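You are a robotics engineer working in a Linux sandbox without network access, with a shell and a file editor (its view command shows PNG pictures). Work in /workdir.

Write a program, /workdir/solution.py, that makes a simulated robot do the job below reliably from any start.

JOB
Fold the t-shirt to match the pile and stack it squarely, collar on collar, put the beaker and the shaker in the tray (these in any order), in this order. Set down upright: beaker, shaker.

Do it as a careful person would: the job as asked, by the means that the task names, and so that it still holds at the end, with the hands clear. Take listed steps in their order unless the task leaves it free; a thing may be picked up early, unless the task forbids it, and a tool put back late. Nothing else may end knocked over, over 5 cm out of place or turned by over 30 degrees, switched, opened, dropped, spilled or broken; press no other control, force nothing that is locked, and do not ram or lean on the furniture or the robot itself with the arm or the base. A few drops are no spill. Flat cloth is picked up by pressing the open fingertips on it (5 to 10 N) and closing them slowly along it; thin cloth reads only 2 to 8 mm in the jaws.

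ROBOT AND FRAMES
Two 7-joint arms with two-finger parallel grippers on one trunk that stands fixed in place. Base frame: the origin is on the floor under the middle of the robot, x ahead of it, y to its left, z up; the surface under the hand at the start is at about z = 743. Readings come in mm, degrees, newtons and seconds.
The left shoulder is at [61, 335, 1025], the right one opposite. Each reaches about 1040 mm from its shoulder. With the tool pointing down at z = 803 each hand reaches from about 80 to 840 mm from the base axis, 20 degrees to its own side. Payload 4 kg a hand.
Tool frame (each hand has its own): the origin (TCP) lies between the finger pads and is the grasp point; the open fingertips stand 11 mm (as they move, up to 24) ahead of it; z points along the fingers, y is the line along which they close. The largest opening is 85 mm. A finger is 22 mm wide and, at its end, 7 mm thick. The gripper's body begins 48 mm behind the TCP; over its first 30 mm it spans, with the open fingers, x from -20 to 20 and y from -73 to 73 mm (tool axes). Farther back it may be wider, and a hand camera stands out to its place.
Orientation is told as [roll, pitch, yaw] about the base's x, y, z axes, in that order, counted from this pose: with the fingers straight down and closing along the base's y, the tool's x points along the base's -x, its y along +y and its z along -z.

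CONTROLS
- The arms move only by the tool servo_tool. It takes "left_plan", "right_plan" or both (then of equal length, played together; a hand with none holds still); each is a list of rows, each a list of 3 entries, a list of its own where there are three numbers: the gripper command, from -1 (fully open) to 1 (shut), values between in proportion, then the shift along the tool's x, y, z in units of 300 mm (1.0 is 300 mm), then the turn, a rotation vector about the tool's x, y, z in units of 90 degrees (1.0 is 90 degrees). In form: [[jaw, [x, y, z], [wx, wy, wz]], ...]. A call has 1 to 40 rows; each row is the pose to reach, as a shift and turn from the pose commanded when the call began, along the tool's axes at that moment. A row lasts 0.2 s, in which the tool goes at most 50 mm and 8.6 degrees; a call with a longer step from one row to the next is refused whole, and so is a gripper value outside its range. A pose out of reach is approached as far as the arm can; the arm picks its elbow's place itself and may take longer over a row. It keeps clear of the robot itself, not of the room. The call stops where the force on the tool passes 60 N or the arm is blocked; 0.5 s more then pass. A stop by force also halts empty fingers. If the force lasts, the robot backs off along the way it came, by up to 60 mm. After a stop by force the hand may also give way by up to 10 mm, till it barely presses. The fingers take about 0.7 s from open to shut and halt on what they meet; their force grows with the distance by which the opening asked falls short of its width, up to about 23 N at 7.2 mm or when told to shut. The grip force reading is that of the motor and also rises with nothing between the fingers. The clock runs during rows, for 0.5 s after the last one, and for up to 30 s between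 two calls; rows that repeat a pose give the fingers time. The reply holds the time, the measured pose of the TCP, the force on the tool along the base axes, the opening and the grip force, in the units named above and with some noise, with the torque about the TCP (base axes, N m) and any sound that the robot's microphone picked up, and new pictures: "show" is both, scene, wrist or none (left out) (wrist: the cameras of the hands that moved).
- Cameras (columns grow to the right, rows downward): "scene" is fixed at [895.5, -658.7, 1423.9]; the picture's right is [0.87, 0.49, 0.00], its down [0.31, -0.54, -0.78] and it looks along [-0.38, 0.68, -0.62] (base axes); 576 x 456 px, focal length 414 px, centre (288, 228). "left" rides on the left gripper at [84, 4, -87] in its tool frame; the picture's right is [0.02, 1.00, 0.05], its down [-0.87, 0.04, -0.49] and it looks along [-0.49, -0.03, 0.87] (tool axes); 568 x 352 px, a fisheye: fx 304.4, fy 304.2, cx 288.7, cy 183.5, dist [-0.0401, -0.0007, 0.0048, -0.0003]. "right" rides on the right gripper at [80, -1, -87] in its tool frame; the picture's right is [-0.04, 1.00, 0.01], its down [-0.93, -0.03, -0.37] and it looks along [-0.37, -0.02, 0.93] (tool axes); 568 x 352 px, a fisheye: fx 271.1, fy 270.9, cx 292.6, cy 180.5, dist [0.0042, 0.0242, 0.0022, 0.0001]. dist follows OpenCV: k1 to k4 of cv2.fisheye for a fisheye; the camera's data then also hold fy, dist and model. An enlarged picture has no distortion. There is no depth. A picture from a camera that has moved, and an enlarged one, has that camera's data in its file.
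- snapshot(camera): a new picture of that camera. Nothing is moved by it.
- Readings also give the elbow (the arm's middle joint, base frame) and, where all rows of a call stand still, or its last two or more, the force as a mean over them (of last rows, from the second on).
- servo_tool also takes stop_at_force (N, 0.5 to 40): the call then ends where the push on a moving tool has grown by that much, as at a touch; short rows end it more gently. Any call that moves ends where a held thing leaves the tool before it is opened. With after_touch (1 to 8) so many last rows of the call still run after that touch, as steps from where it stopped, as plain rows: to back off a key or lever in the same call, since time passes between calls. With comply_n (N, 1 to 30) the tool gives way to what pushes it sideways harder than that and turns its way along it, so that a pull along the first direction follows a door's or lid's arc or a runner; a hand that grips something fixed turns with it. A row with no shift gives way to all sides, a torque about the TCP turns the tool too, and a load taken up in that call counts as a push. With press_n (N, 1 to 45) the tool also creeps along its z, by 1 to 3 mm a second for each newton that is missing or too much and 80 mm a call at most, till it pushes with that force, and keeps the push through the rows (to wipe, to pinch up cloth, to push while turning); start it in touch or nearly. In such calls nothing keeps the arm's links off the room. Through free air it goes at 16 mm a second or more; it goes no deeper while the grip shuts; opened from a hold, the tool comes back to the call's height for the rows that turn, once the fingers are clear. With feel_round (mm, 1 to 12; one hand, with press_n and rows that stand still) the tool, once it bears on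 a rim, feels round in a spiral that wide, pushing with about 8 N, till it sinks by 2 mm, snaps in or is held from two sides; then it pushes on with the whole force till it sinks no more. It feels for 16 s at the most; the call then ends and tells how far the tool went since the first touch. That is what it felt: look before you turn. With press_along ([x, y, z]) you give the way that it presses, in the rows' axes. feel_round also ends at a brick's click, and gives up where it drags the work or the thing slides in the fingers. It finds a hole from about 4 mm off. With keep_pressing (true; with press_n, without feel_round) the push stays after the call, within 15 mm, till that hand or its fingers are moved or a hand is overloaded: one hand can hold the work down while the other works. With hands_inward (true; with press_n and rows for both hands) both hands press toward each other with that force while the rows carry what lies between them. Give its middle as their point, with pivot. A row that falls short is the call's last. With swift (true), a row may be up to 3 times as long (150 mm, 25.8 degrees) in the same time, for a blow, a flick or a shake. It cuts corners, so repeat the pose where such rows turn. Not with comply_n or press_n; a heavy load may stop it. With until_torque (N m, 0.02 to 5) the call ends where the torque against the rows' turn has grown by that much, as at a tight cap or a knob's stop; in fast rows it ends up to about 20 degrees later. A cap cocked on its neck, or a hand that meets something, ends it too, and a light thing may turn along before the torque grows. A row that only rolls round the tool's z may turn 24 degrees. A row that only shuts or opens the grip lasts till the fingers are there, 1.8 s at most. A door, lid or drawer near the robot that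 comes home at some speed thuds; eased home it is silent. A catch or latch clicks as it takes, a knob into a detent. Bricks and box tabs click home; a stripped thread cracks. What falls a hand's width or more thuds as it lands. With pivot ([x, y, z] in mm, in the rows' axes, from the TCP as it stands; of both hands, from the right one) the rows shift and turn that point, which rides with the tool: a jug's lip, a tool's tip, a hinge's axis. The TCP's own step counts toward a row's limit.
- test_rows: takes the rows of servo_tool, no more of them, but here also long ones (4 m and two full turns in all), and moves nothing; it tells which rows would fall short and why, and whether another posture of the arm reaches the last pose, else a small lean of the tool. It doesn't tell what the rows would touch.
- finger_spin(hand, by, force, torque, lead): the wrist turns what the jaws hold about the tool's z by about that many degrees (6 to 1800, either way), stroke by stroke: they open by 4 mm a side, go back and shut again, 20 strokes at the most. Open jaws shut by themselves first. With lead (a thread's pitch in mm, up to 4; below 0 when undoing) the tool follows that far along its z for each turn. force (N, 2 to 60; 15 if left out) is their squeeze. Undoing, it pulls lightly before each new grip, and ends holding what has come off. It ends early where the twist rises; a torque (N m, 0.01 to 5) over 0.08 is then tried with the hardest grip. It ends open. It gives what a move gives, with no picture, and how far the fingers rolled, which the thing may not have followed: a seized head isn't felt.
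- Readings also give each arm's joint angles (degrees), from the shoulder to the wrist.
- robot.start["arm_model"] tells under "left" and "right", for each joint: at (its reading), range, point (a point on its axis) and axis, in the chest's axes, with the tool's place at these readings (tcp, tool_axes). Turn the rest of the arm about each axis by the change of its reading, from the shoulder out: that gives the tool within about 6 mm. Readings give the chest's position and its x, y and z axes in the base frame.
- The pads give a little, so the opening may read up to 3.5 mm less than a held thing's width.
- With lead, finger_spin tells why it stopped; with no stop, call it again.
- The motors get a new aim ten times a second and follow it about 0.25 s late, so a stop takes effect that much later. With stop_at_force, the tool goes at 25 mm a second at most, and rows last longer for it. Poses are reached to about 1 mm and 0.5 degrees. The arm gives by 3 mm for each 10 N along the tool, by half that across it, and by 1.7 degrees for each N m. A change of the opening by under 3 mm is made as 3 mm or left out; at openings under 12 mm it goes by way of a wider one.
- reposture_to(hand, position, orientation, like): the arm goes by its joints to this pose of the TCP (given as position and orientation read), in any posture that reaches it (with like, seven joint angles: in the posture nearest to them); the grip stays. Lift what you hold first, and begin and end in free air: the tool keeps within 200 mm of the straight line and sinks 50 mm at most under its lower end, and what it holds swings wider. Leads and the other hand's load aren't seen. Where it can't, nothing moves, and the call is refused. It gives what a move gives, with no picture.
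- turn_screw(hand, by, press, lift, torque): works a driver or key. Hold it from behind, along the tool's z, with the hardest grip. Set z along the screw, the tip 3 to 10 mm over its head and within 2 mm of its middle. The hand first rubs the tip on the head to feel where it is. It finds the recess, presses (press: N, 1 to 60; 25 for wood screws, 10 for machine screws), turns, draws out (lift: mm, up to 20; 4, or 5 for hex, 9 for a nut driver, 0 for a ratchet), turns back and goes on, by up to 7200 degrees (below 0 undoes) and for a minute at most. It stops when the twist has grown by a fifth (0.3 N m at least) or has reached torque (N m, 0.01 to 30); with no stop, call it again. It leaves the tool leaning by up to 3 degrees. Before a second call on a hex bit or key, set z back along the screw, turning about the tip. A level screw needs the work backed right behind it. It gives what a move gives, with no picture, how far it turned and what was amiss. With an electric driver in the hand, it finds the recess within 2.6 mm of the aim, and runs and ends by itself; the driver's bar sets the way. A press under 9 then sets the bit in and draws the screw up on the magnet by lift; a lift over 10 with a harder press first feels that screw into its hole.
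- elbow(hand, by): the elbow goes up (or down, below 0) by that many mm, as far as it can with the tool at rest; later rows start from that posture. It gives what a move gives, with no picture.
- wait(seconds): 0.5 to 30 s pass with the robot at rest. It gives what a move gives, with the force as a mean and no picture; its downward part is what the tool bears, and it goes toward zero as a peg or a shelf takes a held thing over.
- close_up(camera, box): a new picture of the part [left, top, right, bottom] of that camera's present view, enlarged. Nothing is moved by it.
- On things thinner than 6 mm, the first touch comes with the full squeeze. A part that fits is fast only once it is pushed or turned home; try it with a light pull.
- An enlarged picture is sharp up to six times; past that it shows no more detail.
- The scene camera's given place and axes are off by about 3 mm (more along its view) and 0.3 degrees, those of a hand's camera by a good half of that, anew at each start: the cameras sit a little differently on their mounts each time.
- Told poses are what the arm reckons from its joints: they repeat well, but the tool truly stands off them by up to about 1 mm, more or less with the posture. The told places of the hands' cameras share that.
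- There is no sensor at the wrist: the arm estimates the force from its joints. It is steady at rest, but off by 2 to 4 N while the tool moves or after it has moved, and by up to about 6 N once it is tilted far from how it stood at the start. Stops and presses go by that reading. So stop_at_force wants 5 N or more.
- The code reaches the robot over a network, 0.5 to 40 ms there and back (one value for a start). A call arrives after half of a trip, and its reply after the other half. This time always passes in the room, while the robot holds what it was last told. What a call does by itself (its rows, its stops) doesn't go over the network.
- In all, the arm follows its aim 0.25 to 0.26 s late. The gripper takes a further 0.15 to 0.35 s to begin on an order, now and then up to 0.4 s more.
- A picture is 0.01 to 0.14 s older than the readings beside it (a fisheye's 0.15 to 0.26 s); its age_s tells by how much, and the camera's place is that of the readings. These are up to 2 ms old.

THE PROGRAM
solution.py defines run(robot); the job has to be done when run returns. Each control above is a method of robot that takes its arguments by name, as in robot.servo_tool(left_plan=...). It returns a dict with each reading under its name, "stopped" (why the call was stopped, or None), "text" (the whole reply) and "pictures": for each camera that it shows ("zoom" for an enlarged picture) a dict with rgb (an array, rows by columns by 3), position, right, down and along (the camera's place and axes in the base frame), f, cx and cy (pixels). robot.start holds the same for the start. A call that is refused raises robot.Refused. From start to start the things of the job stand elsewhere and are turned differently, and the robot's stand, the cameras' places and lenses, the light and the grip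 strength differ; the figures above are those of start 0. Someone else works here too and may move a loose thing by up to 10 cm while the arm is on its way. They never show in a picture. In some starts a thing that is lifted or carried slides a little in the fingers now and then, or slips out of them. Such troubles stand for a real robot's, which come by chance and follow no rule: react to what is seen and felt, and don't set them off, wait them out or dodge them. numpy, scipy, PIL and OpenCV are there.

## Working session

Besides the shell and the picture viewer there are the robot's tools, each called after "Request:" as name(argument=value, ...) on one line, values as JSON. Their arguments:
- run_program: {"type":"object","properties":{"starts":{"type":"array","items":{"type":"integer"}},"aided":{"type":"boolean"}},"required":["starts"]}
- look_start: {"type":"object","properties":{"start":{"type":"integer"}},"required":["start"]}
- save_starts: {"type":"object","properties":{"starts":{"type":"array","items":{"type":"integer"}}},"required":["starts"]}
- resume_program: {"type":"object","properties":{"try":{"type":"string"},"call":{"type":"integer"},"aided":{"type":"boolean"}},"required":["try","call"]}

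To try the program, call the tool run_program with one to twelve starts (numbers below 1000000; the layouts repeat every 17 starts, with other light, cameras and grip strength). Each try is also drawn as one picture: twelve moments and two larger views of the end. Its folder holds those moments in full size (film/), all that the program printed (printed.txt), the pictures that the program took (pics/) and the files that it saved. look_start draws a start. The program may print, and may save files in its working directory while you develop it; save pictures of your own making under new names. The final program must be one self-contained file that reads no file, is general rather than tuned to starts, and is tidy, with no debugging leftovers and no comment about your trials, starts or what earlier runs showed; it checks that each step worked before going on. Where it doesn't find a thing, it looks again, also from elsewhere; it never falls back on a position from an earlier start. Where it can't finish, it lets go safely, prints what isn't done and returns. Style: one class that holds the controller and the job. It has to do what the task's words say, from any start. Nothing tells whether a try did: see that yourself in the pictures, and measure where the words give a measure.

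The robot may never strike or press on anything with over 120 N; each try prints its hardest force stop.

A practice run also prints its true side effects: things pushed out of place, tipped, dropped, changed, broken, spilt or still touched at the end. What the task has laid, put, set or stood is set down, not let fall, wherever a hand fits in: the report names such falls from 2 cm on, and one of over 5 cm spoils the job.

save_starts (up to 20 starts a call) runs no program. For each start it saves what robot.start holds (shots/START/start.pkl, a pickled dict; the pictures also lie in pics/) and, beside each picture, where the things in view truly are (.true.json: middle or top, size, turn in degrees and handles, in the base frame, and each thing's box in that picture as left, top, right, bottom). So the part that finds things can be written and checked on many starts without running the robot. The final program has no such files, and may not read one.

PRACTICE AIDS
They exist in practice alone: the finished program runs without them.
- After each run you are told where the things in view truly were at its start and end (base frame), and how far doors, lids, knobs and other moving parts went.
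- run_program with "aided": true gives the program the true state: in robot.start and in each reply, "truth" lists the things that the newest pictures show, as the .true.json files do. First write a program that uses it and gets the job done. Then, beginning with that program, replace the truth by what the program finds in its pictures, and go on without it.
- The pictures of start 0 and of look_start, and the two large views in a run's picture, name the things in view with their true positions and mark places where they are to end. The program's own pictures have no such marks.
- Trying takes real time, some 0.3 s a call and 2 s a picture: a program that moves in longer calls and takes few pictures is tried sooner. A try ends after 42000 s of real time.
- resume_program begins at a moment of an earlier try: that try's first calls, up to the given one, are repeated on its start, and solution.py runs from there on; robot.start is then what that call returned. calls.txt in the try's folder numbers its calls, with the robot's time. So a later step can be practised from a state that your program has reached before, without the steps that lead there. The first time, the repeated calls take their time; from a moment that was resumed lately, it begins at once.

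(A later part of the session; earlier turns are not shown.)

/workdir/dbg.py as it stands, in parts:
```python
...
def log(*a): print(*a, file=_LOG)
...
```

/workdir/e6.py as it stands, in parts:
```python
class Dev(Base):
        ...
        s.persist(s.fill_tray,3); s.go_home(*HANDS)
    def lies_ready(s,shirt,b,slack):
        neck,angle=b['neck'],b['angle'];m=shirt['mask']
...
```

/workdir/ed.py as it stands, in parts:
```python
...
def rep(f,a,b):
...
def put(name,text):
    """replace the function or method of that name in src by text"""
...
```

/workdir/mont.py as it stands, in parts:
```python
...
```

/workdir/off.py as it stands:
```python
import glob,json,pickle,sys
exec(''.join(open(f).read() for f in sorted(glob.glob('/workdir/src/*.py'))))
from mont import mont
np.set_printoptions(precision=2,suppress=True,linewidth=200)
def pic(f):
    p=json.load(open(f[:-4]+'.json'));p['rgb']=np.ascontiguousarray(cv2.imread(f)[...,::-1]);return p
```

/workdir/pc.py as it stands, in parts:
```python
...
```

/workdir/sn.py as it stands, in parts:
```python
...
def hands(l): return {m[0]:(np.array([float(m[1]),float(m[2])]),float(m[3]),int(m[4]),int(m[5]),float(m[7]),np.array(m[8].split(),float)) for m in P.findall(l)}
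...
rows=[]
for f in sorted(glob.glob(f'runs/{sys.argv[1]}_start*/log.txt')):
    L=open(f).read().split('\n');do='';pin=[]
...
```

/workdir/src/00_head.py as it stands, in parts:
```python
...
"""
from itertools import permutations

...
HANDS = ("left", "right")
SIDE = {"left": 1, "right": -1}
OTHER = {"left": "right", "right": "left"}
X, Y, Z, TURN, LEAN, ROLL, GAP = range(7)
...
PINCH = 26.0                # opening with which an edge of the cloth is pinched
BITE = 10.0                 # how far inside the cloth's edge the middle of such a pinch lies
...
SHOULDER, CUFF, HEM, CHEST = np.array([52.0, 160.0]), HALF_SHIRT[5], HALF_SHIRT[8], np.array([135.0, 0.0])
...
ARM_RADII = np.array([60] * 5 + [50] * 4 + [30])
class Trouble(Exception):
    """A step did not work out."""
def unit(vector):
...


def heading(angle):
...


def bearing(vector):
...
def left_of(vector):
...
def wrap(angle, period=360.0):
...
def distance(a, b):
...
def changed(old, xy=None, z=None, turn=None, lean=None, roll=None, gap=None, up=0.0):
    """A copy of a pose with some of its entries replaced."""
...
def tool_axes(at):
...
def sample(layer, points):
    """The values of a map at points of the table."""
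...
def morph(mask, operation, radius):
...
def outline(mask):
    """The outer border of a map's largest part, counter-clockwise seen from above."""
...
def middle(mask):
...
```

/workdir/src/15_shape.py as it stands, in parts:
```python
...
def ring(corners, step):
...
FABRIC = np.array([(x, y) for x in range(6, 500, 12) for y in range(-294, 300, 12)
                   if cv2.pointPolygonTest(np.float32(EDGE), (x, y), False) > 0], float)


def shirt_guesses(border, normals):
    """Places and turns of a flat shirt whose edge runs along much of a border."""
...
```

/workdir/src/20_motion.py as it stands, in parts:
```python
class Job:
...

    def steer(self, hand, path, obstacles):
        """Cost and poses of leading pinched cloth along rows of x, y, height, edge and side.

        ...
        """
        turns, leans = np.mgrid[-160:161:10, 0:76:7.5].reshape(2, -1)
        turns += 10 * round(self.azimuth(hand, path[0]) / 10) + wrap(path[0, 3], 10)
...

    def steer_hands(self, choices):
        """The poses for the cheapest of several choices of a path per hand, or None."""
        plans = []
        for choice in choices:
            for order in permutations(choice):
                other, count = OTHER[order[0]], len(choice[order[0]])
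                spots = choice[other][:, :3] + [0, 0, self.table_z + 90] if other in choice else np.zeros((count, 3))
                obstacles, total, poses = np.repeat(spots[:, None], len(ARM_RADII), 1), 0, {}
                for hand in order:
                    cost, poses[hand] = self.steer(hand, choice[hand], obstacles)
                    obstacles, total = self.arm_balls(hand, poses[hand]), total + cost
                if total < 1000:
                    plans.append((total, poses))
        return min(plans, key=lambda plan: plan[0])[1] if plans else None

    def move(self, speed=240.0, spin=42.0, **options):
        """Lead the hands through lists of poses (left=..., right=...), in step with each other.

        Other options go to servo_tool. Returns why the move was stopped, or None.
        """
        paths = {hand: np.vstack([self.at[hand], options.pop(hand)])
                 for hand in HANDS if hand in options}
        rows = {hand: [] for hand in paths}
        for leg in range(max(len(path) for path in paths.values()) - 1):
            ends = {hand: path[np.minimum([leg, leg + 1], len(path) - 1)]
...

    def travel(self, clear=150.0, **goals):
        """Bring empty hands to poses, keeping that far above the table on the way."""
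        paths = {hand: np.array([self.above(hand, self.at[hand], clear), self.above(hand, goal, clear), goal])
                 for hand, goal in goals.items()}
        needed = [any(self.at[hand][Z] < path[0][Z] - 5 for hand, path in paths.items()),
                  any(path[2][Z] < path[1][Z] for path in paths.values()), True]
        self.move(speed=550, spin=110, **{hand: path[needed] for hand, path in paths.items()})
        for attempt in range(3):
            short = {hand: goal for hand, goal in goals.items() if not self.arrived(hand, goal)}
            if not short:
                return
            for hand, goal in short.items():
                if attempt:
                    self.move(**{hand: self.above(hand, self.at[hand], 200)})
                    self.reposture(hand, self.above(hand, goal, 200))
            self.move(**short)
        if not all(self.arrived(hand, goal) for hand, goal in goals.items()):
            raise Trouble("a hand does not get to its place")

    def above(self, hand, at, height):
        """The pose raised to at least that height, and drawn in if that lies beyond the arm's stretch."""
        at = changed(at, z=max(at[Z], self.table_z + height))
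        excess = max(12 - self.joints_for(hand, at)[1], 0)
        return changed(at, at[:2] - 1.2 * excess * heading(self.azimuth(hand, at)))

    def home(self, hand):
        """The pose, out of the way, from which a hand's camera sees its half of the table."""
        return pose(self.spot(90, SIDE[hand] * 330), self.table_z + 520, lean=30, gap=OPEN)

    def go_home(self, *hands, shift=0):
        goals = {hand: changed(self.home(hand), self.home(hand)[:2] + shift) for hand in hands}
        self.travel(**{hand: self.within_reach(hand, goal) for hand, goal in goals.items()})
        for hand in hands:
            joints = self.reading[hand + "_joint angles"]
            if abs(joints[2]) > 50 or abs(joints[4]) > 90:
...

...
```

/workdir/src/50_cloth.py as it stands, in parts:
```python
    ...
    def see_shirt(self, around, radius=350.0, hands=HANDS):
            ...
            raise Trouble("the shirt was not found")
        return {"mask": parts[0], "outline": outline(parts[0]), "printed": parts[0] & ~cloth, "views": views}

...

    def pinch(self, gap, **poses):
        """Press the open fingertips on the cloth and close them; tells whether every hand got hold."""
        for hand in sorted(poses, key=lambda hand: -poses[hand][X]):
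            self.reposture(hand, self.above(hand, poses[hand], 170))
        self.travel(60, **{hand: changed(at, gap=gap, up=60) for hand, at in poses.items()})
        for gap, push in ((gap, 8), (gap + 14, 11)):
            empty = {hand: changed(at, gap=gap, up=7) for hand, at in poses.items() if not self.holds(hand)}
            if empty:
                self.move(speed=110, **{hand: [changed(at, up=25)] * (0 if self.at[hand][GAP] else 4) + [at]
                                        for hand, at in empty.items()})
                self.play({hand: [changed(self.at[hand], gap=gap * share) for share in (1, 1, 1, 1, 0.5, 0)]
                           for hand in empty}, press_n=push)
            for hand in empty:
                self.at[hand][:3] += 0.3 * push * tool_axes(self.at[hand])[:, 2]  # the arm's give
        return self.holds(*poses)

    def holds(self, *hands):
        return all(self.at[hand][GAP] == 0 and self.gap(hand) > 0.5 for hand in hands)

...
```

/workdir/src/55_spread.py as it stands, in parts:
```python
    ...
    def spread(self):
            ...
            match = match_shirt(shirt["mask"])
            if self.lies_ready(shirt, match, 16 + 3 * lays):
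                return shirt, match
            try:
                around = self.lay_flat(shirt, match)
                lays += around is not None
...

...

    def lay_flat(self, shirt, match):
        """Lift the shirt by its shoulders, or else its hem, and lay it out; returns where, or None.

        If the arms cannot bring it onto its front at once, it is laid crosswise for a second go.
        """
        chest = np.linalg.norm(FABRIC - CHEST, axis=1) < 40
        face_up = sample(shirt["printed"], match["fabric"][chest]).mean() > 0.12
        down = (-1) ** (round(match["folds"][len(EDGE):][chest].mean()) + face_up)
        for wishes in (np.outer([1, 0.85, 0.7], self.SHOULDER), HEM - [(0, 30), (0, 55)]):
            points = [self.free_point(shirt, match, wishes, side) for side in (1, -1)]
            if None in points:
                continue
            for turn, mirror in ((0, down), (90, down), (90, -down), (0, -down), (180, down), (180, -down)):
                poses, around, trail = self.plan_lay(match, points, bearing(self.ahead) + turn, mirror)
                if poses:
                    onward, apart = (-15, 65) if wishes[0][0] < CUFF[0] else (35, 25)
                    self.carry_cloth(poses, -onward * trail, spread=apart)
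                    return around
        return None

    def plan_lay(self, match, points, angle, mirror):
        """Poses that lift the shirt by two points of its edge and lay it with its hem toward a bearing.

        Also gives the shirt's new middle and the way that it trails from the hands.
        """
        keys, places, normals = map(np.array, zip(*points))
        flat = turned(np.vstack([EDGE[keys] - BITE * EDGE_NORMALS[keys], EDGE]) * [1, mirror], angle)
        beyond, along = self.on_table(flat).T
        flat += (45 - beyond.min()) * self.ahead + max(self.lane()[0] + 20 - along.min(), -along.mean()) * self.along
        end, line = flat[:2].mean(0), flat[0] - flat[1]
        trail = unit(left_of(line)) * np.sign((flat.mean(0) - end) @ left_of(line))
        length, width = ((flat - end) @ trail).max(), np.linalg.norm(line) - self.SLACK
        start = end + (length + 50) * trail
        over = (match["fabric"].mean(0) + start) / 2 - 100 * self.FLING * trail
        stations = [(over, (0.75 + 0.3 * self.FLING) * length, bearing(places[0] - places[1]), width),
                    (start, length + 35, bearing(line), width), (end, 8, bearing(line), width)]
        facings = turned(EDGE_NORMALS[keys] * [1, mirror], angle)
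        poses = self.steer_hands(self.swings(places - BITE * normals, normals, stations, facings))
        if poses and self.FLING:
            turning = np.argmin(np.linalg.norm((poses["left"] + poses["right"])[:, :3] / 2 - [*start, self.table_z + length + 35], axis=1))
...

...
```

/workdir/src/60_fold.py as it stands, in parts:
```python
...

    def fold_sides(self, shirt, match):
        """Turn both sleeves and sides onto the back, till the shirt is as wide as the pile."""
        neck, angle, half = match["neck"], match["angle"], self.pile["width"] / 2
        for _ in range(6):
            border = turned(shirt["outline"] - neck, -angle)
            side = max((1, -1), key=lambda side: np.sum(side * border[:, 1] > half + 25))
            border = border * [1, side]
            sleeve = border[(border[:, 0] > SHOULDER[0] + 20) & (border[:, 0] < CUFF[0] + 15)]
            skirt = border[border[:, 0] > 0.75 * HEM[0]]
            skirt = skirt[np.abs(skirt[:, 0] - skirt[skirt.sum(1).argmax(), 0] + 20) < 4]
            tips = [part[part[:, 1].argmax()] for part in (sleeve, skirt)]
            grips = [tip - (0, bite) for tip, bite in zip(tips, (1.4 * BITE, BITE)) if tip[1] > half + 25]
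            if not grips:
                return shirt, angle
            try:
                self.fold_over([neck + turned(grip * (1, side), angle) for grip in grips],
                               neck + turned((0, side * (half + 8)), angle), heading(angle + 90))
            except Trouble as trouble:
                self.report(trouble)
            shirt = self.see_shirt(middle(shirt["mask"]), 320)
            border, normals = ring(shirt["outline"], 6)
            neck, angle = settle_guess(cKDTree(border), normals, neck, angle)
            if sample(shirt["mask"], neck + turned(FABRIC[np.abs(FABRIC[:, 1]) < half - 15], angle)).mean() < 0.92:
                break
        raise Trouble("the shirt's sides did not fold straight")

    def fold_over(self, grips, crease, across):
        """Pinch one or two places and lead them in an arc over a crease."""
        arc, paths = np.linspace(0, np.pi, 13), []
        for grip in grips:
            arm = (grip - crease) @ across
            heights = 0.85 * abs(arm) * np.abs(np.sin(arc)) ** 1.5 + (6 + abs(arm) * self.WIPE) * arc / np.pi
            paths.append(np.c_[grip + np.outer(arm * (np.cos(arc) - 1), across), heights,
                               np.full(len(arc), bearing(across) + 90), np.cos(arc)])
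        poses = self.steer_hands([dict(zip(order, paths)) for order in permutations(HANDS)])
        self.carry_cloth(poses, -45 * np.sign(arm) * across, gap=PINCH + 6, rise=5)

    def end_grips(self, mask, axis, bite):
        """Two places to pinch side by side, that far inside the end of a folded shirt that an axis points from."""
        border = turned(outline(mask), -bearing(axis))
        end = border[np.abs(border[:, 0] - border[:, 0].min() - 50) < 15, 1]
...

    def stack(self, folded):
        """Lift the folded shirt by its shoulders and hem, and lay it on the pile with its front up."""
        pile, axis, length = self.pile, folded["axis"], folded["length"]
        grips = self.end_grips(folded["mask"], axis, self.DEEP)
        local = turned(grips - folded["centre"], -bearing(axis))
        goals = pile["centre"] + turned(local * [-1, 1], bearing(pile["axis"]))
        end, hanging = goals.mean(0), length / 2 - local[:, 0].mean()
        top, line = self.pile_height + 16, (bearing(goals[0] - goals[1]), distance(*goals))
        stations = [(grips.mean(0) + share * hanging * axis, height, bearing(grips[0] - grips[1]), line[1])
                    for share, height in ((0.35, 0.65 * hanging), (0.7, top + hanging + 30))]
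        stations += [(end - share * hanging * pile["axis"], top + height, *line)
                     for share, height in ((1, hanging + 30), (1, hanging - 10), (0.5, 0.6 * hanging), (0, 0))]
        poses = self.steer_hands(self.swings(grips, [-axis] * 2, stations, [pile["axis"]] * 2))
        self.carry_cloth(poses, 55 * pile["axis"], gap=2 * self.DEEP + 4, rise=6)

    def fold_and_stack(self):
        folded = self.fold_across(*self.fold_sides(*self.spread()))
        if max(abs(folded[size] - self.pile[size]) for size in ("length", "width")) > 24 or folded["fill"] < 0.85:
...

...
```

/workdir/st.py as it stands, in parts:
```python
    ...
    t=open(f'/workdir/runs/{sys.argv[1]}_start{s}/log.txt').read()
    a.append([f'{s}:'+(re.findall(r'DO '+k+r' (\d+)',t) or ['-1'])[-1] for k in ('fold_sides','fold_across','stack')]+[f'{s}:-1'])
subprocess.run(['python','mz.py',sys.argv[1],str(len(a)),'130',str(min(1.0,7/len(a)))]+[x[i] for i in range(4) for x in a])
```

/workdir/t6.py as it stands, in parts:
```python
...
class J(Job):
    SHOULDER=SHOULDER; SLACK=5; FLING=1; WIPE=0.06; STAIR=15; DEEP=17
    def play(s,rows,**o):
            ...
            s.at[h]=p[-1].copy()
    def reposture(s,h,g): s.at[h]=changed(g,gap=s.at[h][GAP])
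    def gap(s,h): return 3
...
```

View /workdir/v/a.png

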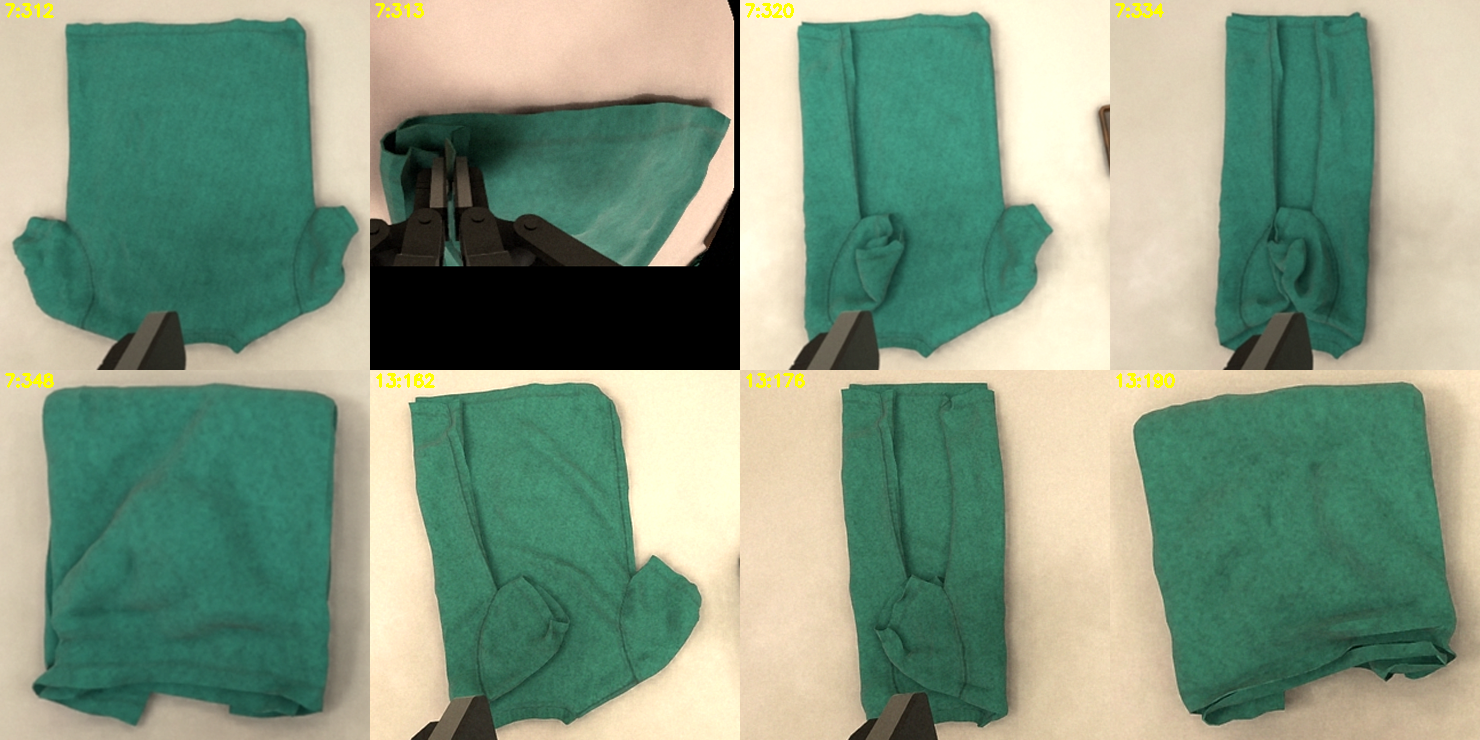

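```bash
cd /workdir && cat > cr.py <<'E'
from off import *
import re
def I(v): return str(np.rint(np.asarray(v, float)).astype(int).tolist()).replace(' ', '')
def ext(m,neck,a):
    b=turned(outline(m)-neck,-a); return np.array([[b[np.abs(b[:,0]-x)<10,1].max(),b[np.abs(b[:,0]-x)<10,1].min()] for x in (50,130,220,310,395)])
for d in sorted(glob.glob(f'runs/{sys.argv[1]}_start*'),key=lambda d:int(d.split('start')[1])):
    T=open(d+'/log.txt').read(); S=sorted(glob.glob(d+'/see*.npz'))
    for n in re.findall(r'DO fold_sides (\d+)',T):
        F=[np.load(f) for f in S if int(f[-7:-4])>=int(n)][:4]
        if len(F)<3: continue
        try:
            b=match_shirt(F[0]['mask']); n0,a0=b['neck'],b['angle']
            B,N=ring(outline(F[1]['mask']),6); n1,a1=settle_guess(cKDTree(B),N,n0,a0)
            e1=ext(F[1]['mask'],n1,a1); s=0 if e1[1,0]<-e1[1,1] else 1; e2=ext(F[2]['mask'],n1,a1); e0=ext(F[0]['mask'],n0,a0)
            o=f"{d[14:]} {'LR'[s]} sl{I(e0[1])} hem{I(e0[4])} shift{I(turned(n1-n0,-a0))} {a1-a0:.1f} first{I(np.abs(e1[:,s]))} moved{I(e2[:,s]-e1[:,s])} width{I(e2[:,0]-e2[:,1])}"
            if len(F)>3 and F[3]['mask'].sum()*4<50000:
                x2,x3=(turned(outline(F[k]['mask'])-n1,-a1)[:,0] for k in (2,3)); o+=f' strip{I([x2.min(),x2.max()])} packet{I([x3.min(),x3.max()])}'
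                if len(F[3]['truth']): o+=f" hem,neck{I(turned(F[2]['truth'][:,:2]-n1,-a1)[[0,1,4],0])}{I(turned(F[3]['truth'][:,:2]-n1,-a1)[[0,1,4],0])}"
            print(o)
        except Exception as e: print(d,str(e)[:40])
E
python cr.py 015
```

```text
0 L sl[216,-216] hem[155,-159] shift[1,2] -0.3 first[181,215,157,157,155] moved[0,0,0,2,0] width[342,432,314,318,314]
0 R sl[237,-201] hem[155,-159] shift[0,-2] 0.4 first[145,199,151,157,160] moved[0,0,0,0,0] width[330,440,312,313,316]
1 L sl[237,-209] hem[157,-159] shift[3,22] -2.9 first[84,89,97,99,98] moved[-10,-9,-11,-11,-13] width[167,175,183,187,185]
2 L sl[247,-186] hem[153,-156] shift[17,32] -5.6 first[67,71,73,55,42] moved[2,2,1,0,2] width[240,287,232,211,195]
3 L sl[193,-196] hem[158,-158] shift[2,9] 0.1 first[93,82,83,88,89] moved[6,0,-6,-12,-16] width[198,186,184,184,176] strip[7,445] packet[-8,221] hem,neck[434,423,20][10,4,32]
4 R sl[218,-231] hem[160,-154] shift[6,-7] 0.4 first[91,88,91,97,97] moved[5,3,7,13,15] width[182,181,181,184,176] strip[3,443] packet[2,224] hem,neck[417,434,14][12,-2,25]
5 L sl[212,-213] hem[162,-154] shift[7,9] 1.1 first[89,84,83,84,77] moved[-12,-12,-12,-10,-6] width[186,182,180,184,178] strip[5,446] packet[5,232] hem,neck[419,420,18][29,6,18]
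6 R sl[244,-238] hem[152,-154] shift[6,-14] 0.6 first[91,93,91,90,86] moved[7,3,6,9,11] width[182,191,186,181,173] strip[7,451] packet[-10,223] hem,neck[423,434,24][11,-2,28]
7 L sl[220,-209] hem[155,-158] shift[5,13] -0.4 first[91,88,88,91,92] moved[-5,-6,-12,-19,-24] width[175,178,181,184,178] strip[4,447] packet[-2,220] hem,neck[437,433,20][3,0,24]
9 L sl[203,-219] hem[158,-158] shift[7,23] -2.8 first[90,83,83,78,71] moved[-24,-14,-1,16,34] width[171,172,174,172,155]
10 L sl[194,-188] hem[153,-146] shift[4,5] 0.6 first[79,68,76,81,80] moved[22,32,22,14,8] width[185,183,185,184,180] strip[-1,432] packet[-3,219] hem,neck[418,420,13][7,-3,18]
13 L sl[242,-226] hem[155,-163] shift[4,19] -2.1 first[71,76,82,95,99] moved[-6,-8,-8,-18,-26] width[158,166,182,190,182] strip[11,441] packet[-5,213] hem,neck[426,413,23][1,11,19]
14 L sl[243,-208] hem[154,-157] shift[0,20] 0.6 first[76,74,73,79,80] moved[30,28,22,19,18] width[179,177,171,172,162]
```

```bash
cd /workdir && cat > t8.py <<'E'
from t6 import *
j=layout(0)
def ap(L,R):
    L,R=[np.array([[*p[:2],743+p[2],*p[3:],0,0]],float) for p in (L,R)]
    D=cdist(j.arm_balls('left',L)[0],j.arm_balls('right',R)[0])-ARM_RADII-ARM_RADII[:,None]
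    print(round(D.min()),np.unravel_index(D.argmin(),D.shape),I(j.joints_for('left',L)[0].T))
ap((771,266,61,0,0),(513,267,121,1,29)); ap((771,266,61,0,0),(512,272,140,1,29))
ap((727,242,7,8,0),(456,267,10,9,15)); ap((727,242,60,8,0),(456,267,62,9,15)); ap((727,242,170,8,0),(456,267,170,9,15)); ap((771,266,0,0,0),(510,330,5,1,30))
E
python t8.py; grep -c "REFUSED" runs/015_start*/log.txt | tr '\n' ' '; grep -h -B2 "REFUSED" runs/015_start{1,2,4,5,7,9,13,14}/log.txt | grep -oE "^DO [a-z_]+" | sort | uniq -c;  grep -h "REFUSED" runs/015_start*/log.txt | cut -c1-150 | sort | uniq -c
```

```text
-11 (np.int64(0), np.int64(5)) [[5,72,0,22,0,87,-5]]
-21 (np.int64(0), np.int64(5)) [[5,72,0,22,0,87,-5]]
27 (np.int64(0), np.int64(4)) [[8,65,0,47,0,68,-16]]
-4 (np.int64(0), np.int64(4)) [[8,62,0,44,0,74,-16]]
-65 (np.int64(0), np.int64(4)) [[8,58,0,32,0,90,-16]]
41 (np.int64(0), np.int64(4)) [[5,74,0,27,0,79,-5]]
runs/015_start0/log.txt:33 runs/015_start1/log.txt:3 runs/015_start10/log.txt:4 runs/015_start13/log.txt:3 runs/015_start14/log.txt:1 runs/015_start2/log.txt:4 runs/015_start3/log.txt:10 runs/015_start4/log.txt:7 runs/015_start5/log.txt:3 runs/015_start6/log.txt:9 runs/015_start7/log.txt:2 runs/015_start9/log.txt:1      11 DO fold_over
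      6 DO plan_lay
      2   REFUSED reposture_to ['reposture', 'go_home', 'take_stock'] it found no way there; nothing moved
     38   REFUSED reposture_to ['reposture', 'pinch', 'carry_cloth'] it found no way there; nothing moved
     20   REFUSED reposture_to ['reposture', 'travel', 'pinch'] it found no way there; nothing moved
     20   REFUSED reposture_to ['reposture', 'travel', 'take_cup'] it found no way there; nothing moved
```

```bash
cd /workdir && cp -r src src_015
cat > p3.py <<'E'
from ed import *
put('steer_hands','''
    def steer_hands(self, choices):
        """The poses for the cheapest of several choices of a path per hand, or None."""
        plans = []
        for choice, least_lean in product(choices, (0, 30)):
            for order in permutations(choice):
                other, count = OTHER[order[0]], len(choice[order[0]])
                spots = choice[other][:, :3] + [0, 0, self.table_z + 90] if other in choice else np.zeros((count, 3))
                obstacles, total, poses = np.repeat(spots[:, None], len(ARM_RADII), 1), 0, {}
                for hand, lean in zip(order, (least_lean, 0)):
                    cost, poses[hand] = self.steer(hand, choice[hand], obstacles, lean)
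                    obstacles, total = self.arm_balls(hand, poses[hand]), total + cost
                if total < 1000:
                    plans.append((total + 20 * max(10 - self.room_above(poses), 0), poses))
        return min(plans, key=lambda plan: plan[0])[1] if plans else None

    def room_above(self, poses):
        """The least gap between the arms as they come down to their first poses and rise from their last."""
        if len(poses) < 2:
            return np.inf
        balls = [self.arm_balls(hand, np.array([changed(path[end], up=60) for end in (0, -1)]))
                 for hand, path in poses.items()]
        return min((cdist(a, b) - ARM_RADII - ARM_RADII[:, None]).min() for a, b in zip(*balls))
''')
rep('00','from itertools import permutations','from itertools import permutations, product')
rep('20','def steer(self, hand, path, obstacles):','def steer(self, hand, path, obstacles, least_lean):')
rep('20','np.mgrid[-160:161:10, 0:76:7.5]','np.mgrid[-160:161:10, least_lean:76:7.5]')
put('travel','''
    def travel(self, clear=150.0, **goals):
        """Bring empty hands to poses, keeping that far above the table on the way."""
        paths = {hand: np.array([self.above(hand, self.at[hand], clear), self.above(hand, goal, clear), goal])
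                 for hand, goal in goals.items()}
        needed = [any(self.at[hand][Z] < path[0][Z] - 5 for hand, path in paths.items()),
                  any(path[2][Z] < path[1][Z] for path in paths.values()), True]
        self.move(speed=550, spin=110, **{hand: path[needed] for hand, path in paths.items()})
        for attempt in range(3):
            short = {hand: goal for hand, goal in goals.items() if not self.arrived(hand, goal)}
            for hand, goal in short.items():
                if attempt:
                    self.move(**{hand: self.above(hand, self.at[hand], 200)})
                    self.approach(hand, goal)
                self.move(**{hand: [self.above(hand, goal, clear), goal]})
        for hand, goal in goals.items():
            drift = self.reading[hand + "_joint angles"][0] - self.joints_for(hand, goal)[0][0]
            if abs(drift) > 40 and self.at[hand][Z] > self.table_z + 160:
                self.reposture(hand, goal)
            if not self.arrived(hand, goal):
                raise Trouble(f"the {hand} hand does not get to its place")

    def approach(self, hand, goal):
        """Bring a raised hand over a pose in the elbow-up posture, or beside it if the other arm is in the way."""
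        for aside in (0, 120, 240):
            if self.reposture(hand, self.above(hand, changed(goal, goal[:2] + aside * SIDE[hand] * self.along), 170)):
                return
''')
put('go_home','''
    def go_home(self, *hands, shift=0):
        goals = {hand: changed(self.home(hand), self.home(hand)[:2] + shift) for hand in hands}
        self.travel(**{hand: self.within_reach(hand, goal) for hand, goal in goals.items()})
''')
put('pinch','''
    def pinch(self, gap, **poses):
        """Press the open fingertips on the cloth and close them; tells whether every hand got hold."""
        for hand in sorted(poses, key=lambda hand: -poses[hand][X]):
            self.approach(hand, poses[hand])
        self.travel(60, **{hand: self.above(hand, changed(at, gap=gap, up=60), 0) for hand, at in poses.items()})
        for gap, push in ((gap, 8), (gap + 14, 11)):
            empty = {hand: changed(at, gap=gap, up=7) for hand, at in poses.items() if not self.holds(hand)}
            if empty:
                self.move(speed=110, **{hand: [changed(at, up=25)] * (0 if self.at[hand][GAP] else 4) + [at]
                                        for hand, at in empty.items()})
                down = -unit(sum(tool_axes(at)[2] for at in empty.values()))
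                self.play({hand: [changed(self.at[hand], gap=gap * share) for share in (1, 1, 1, 1, 0.5, 0)]
                           for hand in empty}, press_n=push, press_along=down.tolist())
            for hand in empty:
                self.at[hand][Z] -= 0.3 * push  # the arm's give
        return self.holds(*poses)
''')
rep('50','"printed": parts[0] & ~cloth, "views": views}','"views": views,\n                "printed": morph(hull(parts[0]), cv2.MORPH_ERODE, 6) & ~cloth}')
put('lies_ready','''
    def lies_ready(self, shirt, match, lays):
        """Whether the shirt lies on its front in the place for folding; each lay so far allows its sleeves more."""
        neck, angle = match["neck"], match["angle"]
        missing = sample(clearance_map(shirt["mask"]), neck + turned(EDGE, angle))
        extra = cKDTree(np.vstack([EDGE, FABRIC])).query(turned(shirt["outline"] - neck, -angle))[0]
        allowed = np.interp(np.abs(EDGE[:, 1]), (80, 150, 200), (16, 20 + 2 * lays, min(30 + 8 * lays, 62)))
        return ((missing < allowed).all() and extra.max() < 24 + 2 * lays and not self.face_up(shirt, match)
                and abs(wrap(angle - bearing(self.ahead))) < 14
                and 10 < self.on_table(shirt["outline"])[:, 0].min() < 100)

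    def face_up(self, shirt, match):
        """Whether the print shows where the chest lies."""
        return sample(shirt["printed"], match["fabric"][ON_CHEST]).mean() > 0.1
''')
rep('55','self.lies_ready(shirt, match, 16 + 3 * lays)','self.lies_ready(shirt, match, lays)')
rep('15','''(x, y), False) > 0], float)
''','''(x, y), False) > 0], float)
ON_CHEST = np.linalg.norm(FABRIC - CHEST, axis=1) < 40
ON_NECK = np.linalg.norm(EDGE, axis=1) < 90
''')
put('lay_flat','''
    def lay_flat(self, shirt, match):
        """Lift the shirt by its shoulders or its hem and lay it out; returns where, or None.

        The hem is preferred while the neck is turned over. If the arms cannot bring the shirt onto its
        front at once, it is laid another way for a second go.
        """
        down = (-1) ** (round(match["folds"][len(EDGE):][ON_CHEST].mean()) + self.face_up(shirt, match))
        holds = [(np.outer([1, 0.85, 0.7], self.SHOULDER), -15, 65), (HEM - [(0, 30), (0, 55)], 35, 25)]
        for wishes, onward, apart in holds[::1 if match["shows"][ON_NECK].mean() > 0.4 else -1]:
            points = [self.free_point(shirt, match, wishes, side) for side in (1, -1)]
            if None in points:
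                continue
            for turn, mirror in ((0, down), (90, down), (90, -down), (0, -down), (180, down), (180, -down)):
                poses, around, trail = self.plan_lay(match, points, bearing(self.ahead) + turn, mirror)
                if poses:
                    self.carry_cloth(poses, -onward * trail, spread=apart)
                    return around
        return None
''')
put('plan_lay','''
    def plan_lay(self, match, points, angle, mirror):
        """Poses that lift the shirt by two points of its edge and lay it with its hem toward a bearing.

        Also gives the shirt's new middle and the way that it trails from the hands.
        """
        keys, places, normals = map(np.array, zip(*points))
        flat = turned(np.vstack([EDGE[keys] - (BITE + PINCH / 2) * EDGE_NORMALS[keys], EDGE]) * [1, mirror], angle)
        beyond, along = self.on_table(flat).T
        flat += (40 - beyond.min()) * self.ahead + max(self.lane()[0] + 20 - along.min(), -along.mean()) * self.along
        end, line = flat[:2].mean(0), flat[0] - flat[1]
        trail = unit(left_of(line)) * np.sign((flat.mean(0) - end) @ left_of(line))
        length, width = ((flat - end) @ trail).max(), np.linalg.norm(line) - 2
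        start = end + (length + 50) * trail
        stations = [((match["fabric"].mean(0) + start) / 2, 0.75 * length, bearing(places[0] - places[1]), width),
                    (start, length + 40, bearing(line), width), (end, 8, bearing(line), width)]
        facings = turned(EDGE_NORMALS[keys] * [1, mirror], angle)
        return self.steer_hands(self.swings(places - BITE * normals, normals, stations, facings)), flat.mean(0), trail
''')
put('fold_sides','''
    def fold_sides(self, shirt, match):
        """Turn both sleeves and sides onto the back, till the shirt is as wide as the pile; returns that strip."""
        neck, angle, half = match["neck"], match["angle"], self.pile["width"] / 2
        for _ in range(6):
            border = turned(shirt["outline"] - neck, -angle)
            side = max((1, -1), key=lambda side: np.sum(side * border[:, 1] > half + 25))
            folds = [neck + turned(fold * (1, side), angle) for fold in self.side_folds(border * [1, side], half)]
            if not folds:
                return self.checked_strip(shirt, neck, angle)
            across = side * heading(angle + 90)
            try:
                self.fold_over(folds, across)
                neck = neck + 0.4 * PINCH * across  # closing fingers draw the cloth toward them
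            except Trouble as trouble:
                self.report(trouble)
            shirt = self.see_shirt(middle(shirt["mask"]), 320)
            border, normals = ring(shirt["outline"], 6)
            neck, angle = settle_guess(cKDTree(border), normals, neck, angle)
            if sample(shirt["mask"], neck + turned(FABRIC[np.abs(FABRIC[:, 1]) < half - 30], angle)).mean() < 0.92:
                break
        raise Trouble("the shirt's sides did not fold straight")

    def side_folds(self, border, half):
        """Where to pinch the sleeve and the hem that stand out on the left of a border, and where to crease them."""
        sleeve = border[(border[:, 0] > SHOULDER[0] + 20) & (border[:, 0] < CUFF[0] + 15)]
        skirt = border[border[:, 0] > 0.75 * HEM[0]]
        skirt = skirt[np.abs(skirt[:, 0] - skirt[skirt.sum(1).argmax(), 0] + 20) < 4]
        folds = []
        for part, allowance in ((sleeve, 13), (skirt, 9)):
            (place, tip), opposite = part[part[:, 1].argmax()], -part[:, 1].min()
            wanted = half + (0.7 * (half - 2 - opposite) if abs(opposite - half) < 30 else 0)
            if tip > wanted + 24:
                folds.append(np.array([(place, tip - BITE), (place, wanted + allowance)]))
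        return folds

    def checked_strip(self, shirt, neck, angle):
        """The rectangle of the shirt with its sides folded, if it fits the pile and has the neck in its middle."""
        strip = squared(shirt["mask"], angle)
        if (abs(strip["width"] - self.pile["width"]) > 22 or strip["length"] < 0.95 * HEM[0] or strip["fill"] < 0.82
                or abs((neck - strip["centre"]) @ left_of(strip["axis"])) > 22):
            raise Trouble("the folded sides do not match the pile")
        return strip
''')
put('fold_over','''
    def fold_over(self, folds, across):
        """Pinch one or two places of a side and lead each in an arc over its crease."""
        arc, paths = np.linspace(0, np.pi, 13), []
        for grip, crease in folds:
            arm = distance(grip, crease)
            heights = 0.85 * arm * np.abs(np.sin(arc)) ** 1.5 + (self.WIPE + arm / 16) * arc / np.pi
            paths.append(np.c_[crease + np.outer(arm * np.cos(arc), across), heights,
                               np.full(len(arc), bearing(across) + 90), np.cos(arc)])
        poses = self.steer_hands([dict(zip(order, paths)) for order in permutations(HANDS)])
        self.carry_cloth(poses, -42 * across, rise=5)
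''')
put('fold_across','''
    def fold_across(self, strip):
        """Bring the hem over onto the shoulders; returns the folded shirt, with its axis from collar to fold."""
        centre, axis, length, gap = strip["centre"], strip["axis"], strip["length"], PINCH + 8
        grips = self.end_grips(strip["mask"], -axis, gap / 2 - 3)
        way = centre + (1.5 * gap + self.STAIR - length / 2) * axis - grips.mean(0)
        arm, line = np.linalg.norm(way) / 2, (bearing(mirrored(grips[0] - grips[1], 0, axis)), distance(*grips))
        stations = [(grips.mean(0) + share * way, height, *line)
                    for share, height in ((0.25, 0.65 * arm), (0.5, 0.85 * arm), (0.75, 0.55 * arm), (1, 18))]
        poses = self.steer_hands(self.swings(grips, [axis] * 2, stations, [-axis] * 2))
        self.carry_cloth(poses, -50 * axis, gap, rise=4)
        return squared(self.see_shirt(centre - length / 4 * axis, 220)["mask"], bearing(axis))
''')
put('stack','''
    def stack(self, folded):
        """Lift the folded shirt by its shoulders and hem, and draw it onto the pile with its front up."""
        pile, axis, length, gap = self.pile, folded["axis"], folded["length"], self.DEEP
        grips = self.end_grips(folded["mask"], axis, gap / 2 - 2)
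        held = turned(grips - folded["centre"], -bearing(axis)) + [gap / 2, 0]
        goals = pile["centre"] + turned(held * [-1, 1], bearing(pile["axis"]))
        end, hanging = goals.mean(0), length / 2 - held[:, 0].mean()
        top, line = self.pile_height + 14, (bearing(goals[0] - goals[1]), distance(*goals))
        stations = [(grips.mean(0) + share * hanging * axis, height, bearing(grips[0] - grips[1]), line[1])
                    for share, height in ((0.3, 0.65 * hanging), (0.6, top + hanging + 25))]
        stations += [(end - back * pile["axis"], top + height, *line)
                     for back, height in ((hanging + 35, hanging + 25), (hanging + 35, hanging), (40, 25), (0, 0))]
        poses = self.steer_hands(self.swings(grips, [-axis] * 2, stations, [pile["axis"]] * 2))
        self.carry_cloth(poses, (gap + 15) * pile["axis"], gap, rise=6)
''')
rep('60','self.fold_across(*self.fold_sides(*self.spread()))','self.fold_across(self.fold_sides(*self.spread()))')
rep('t6.py','WIPE=0.06; STAIR=15; DEEP=17','WIPE=9; STAIR=8; DEEP=52')
rep('t6.py','s.at[h]=changed(g,gap=s.at[h][GAP])','s.at[h]=changed(g,gap=s.at[h][GAP]); return True')
E
python p3.py && (for n in 0 1 2 3 5 7 9 13; do python t6.py $n & done; wait) 2>&1 | cut -c1-330
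python - <<'E'
from off import *
o=[]
for f in sorted(glob.glob('runs/015_start*/see*.npz'))[:0]: pass
E
```

```text
13 | _flat l[-24,0][-114,0] r[30,30][-60,30] | _over l[-1,0][-1,0] r[-1,30][-1,30] | _over l[-1,15][-1,8] r[-1,0][-1,30] | cross l[89,0][89,0] r[89,15][89,15] | stack l[89,0][89,0] r[-91,0][-91,0] 15s
9 | _flat l[-12,0][-102,0] r[62,30][-28,0] | _over l[10,8][10,15] r[10,30][10,30] | _over l[10,38][0,22] r[10,30][10,30] | cross l[-70,22][-90,22] r[70,45][140,0] | stack l[-90,8][-70,45] r[-80,0][-80,0] 15s
0 | _flat l[-20,8][-110,0] r[46,15][-44,0] | _over l[3,8][3,8] r[3,30][3,0] | _over l[3,30][3,15] r[-7,0][23,30] | cross l[-67,15][-107,0] r[73,38][113,30] | stack l[-87,15][-87,15] r[-87,0][-87,0] 16s
1 | _flat l[-16,0][-106,0] r[58,30][-32,0] | _over l[6,15][6,15] r[6,30][6,0] | _over l[6,45][6,0] r[6,30][16,30] | cross l[-64,30][-104,0] r[66,45][126,30] | stack l[-84,15][-84,15] r[-84,0][-84,0] 16s
7 | _flat l[-13,0][-103,0] r[52,22][-38,0] | _over l[9,0][9,0] r[9,30][9,30] | _over l[9,30][9,30] r[9,0][9,22] | cross l[99,0][99,0] r[79,22][119,8] | stack l[-81,15][-81,15] r[-81,0][-81,0] 17s
3 | _flat l[-25,8][-115,0] r[40,8][-50,0] | _over l[-2,30][-2,30] r[-2,8][-2,15] | _over l[-2,30][-2,30] r[-2,8][-2,15] | cross l[-72,22][-112,0] r[78,30][98,30] | stack l[-102,8][-82,30] r[-92,0][-92,0] 17s
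5 | _flat l[-16,0][-106,0] r[40,38][-50,0] | _over l[-13,22][7,0] r[47,52][7,38] | _over l[-13,22][7,0] r[47,52][7,38] | cross l[-43,45][-143,0] r[47,45][127,15] | stack l[-113,8][-63,45] r[-93,0][-93,0] 17s
2 | _flat l[-25,0][-115,0] r[30,30][-60,30] | _over l[-12,30][-12,0] r[-12,8][-12,15] | _over l[-12,30][-12,0] r[-12,8][-12,15] | cross l[-62,38][-142,0] r[68,22][88,15] | stack l[-102,15][-102,22] r[-102,0][-102,0] 17s
```

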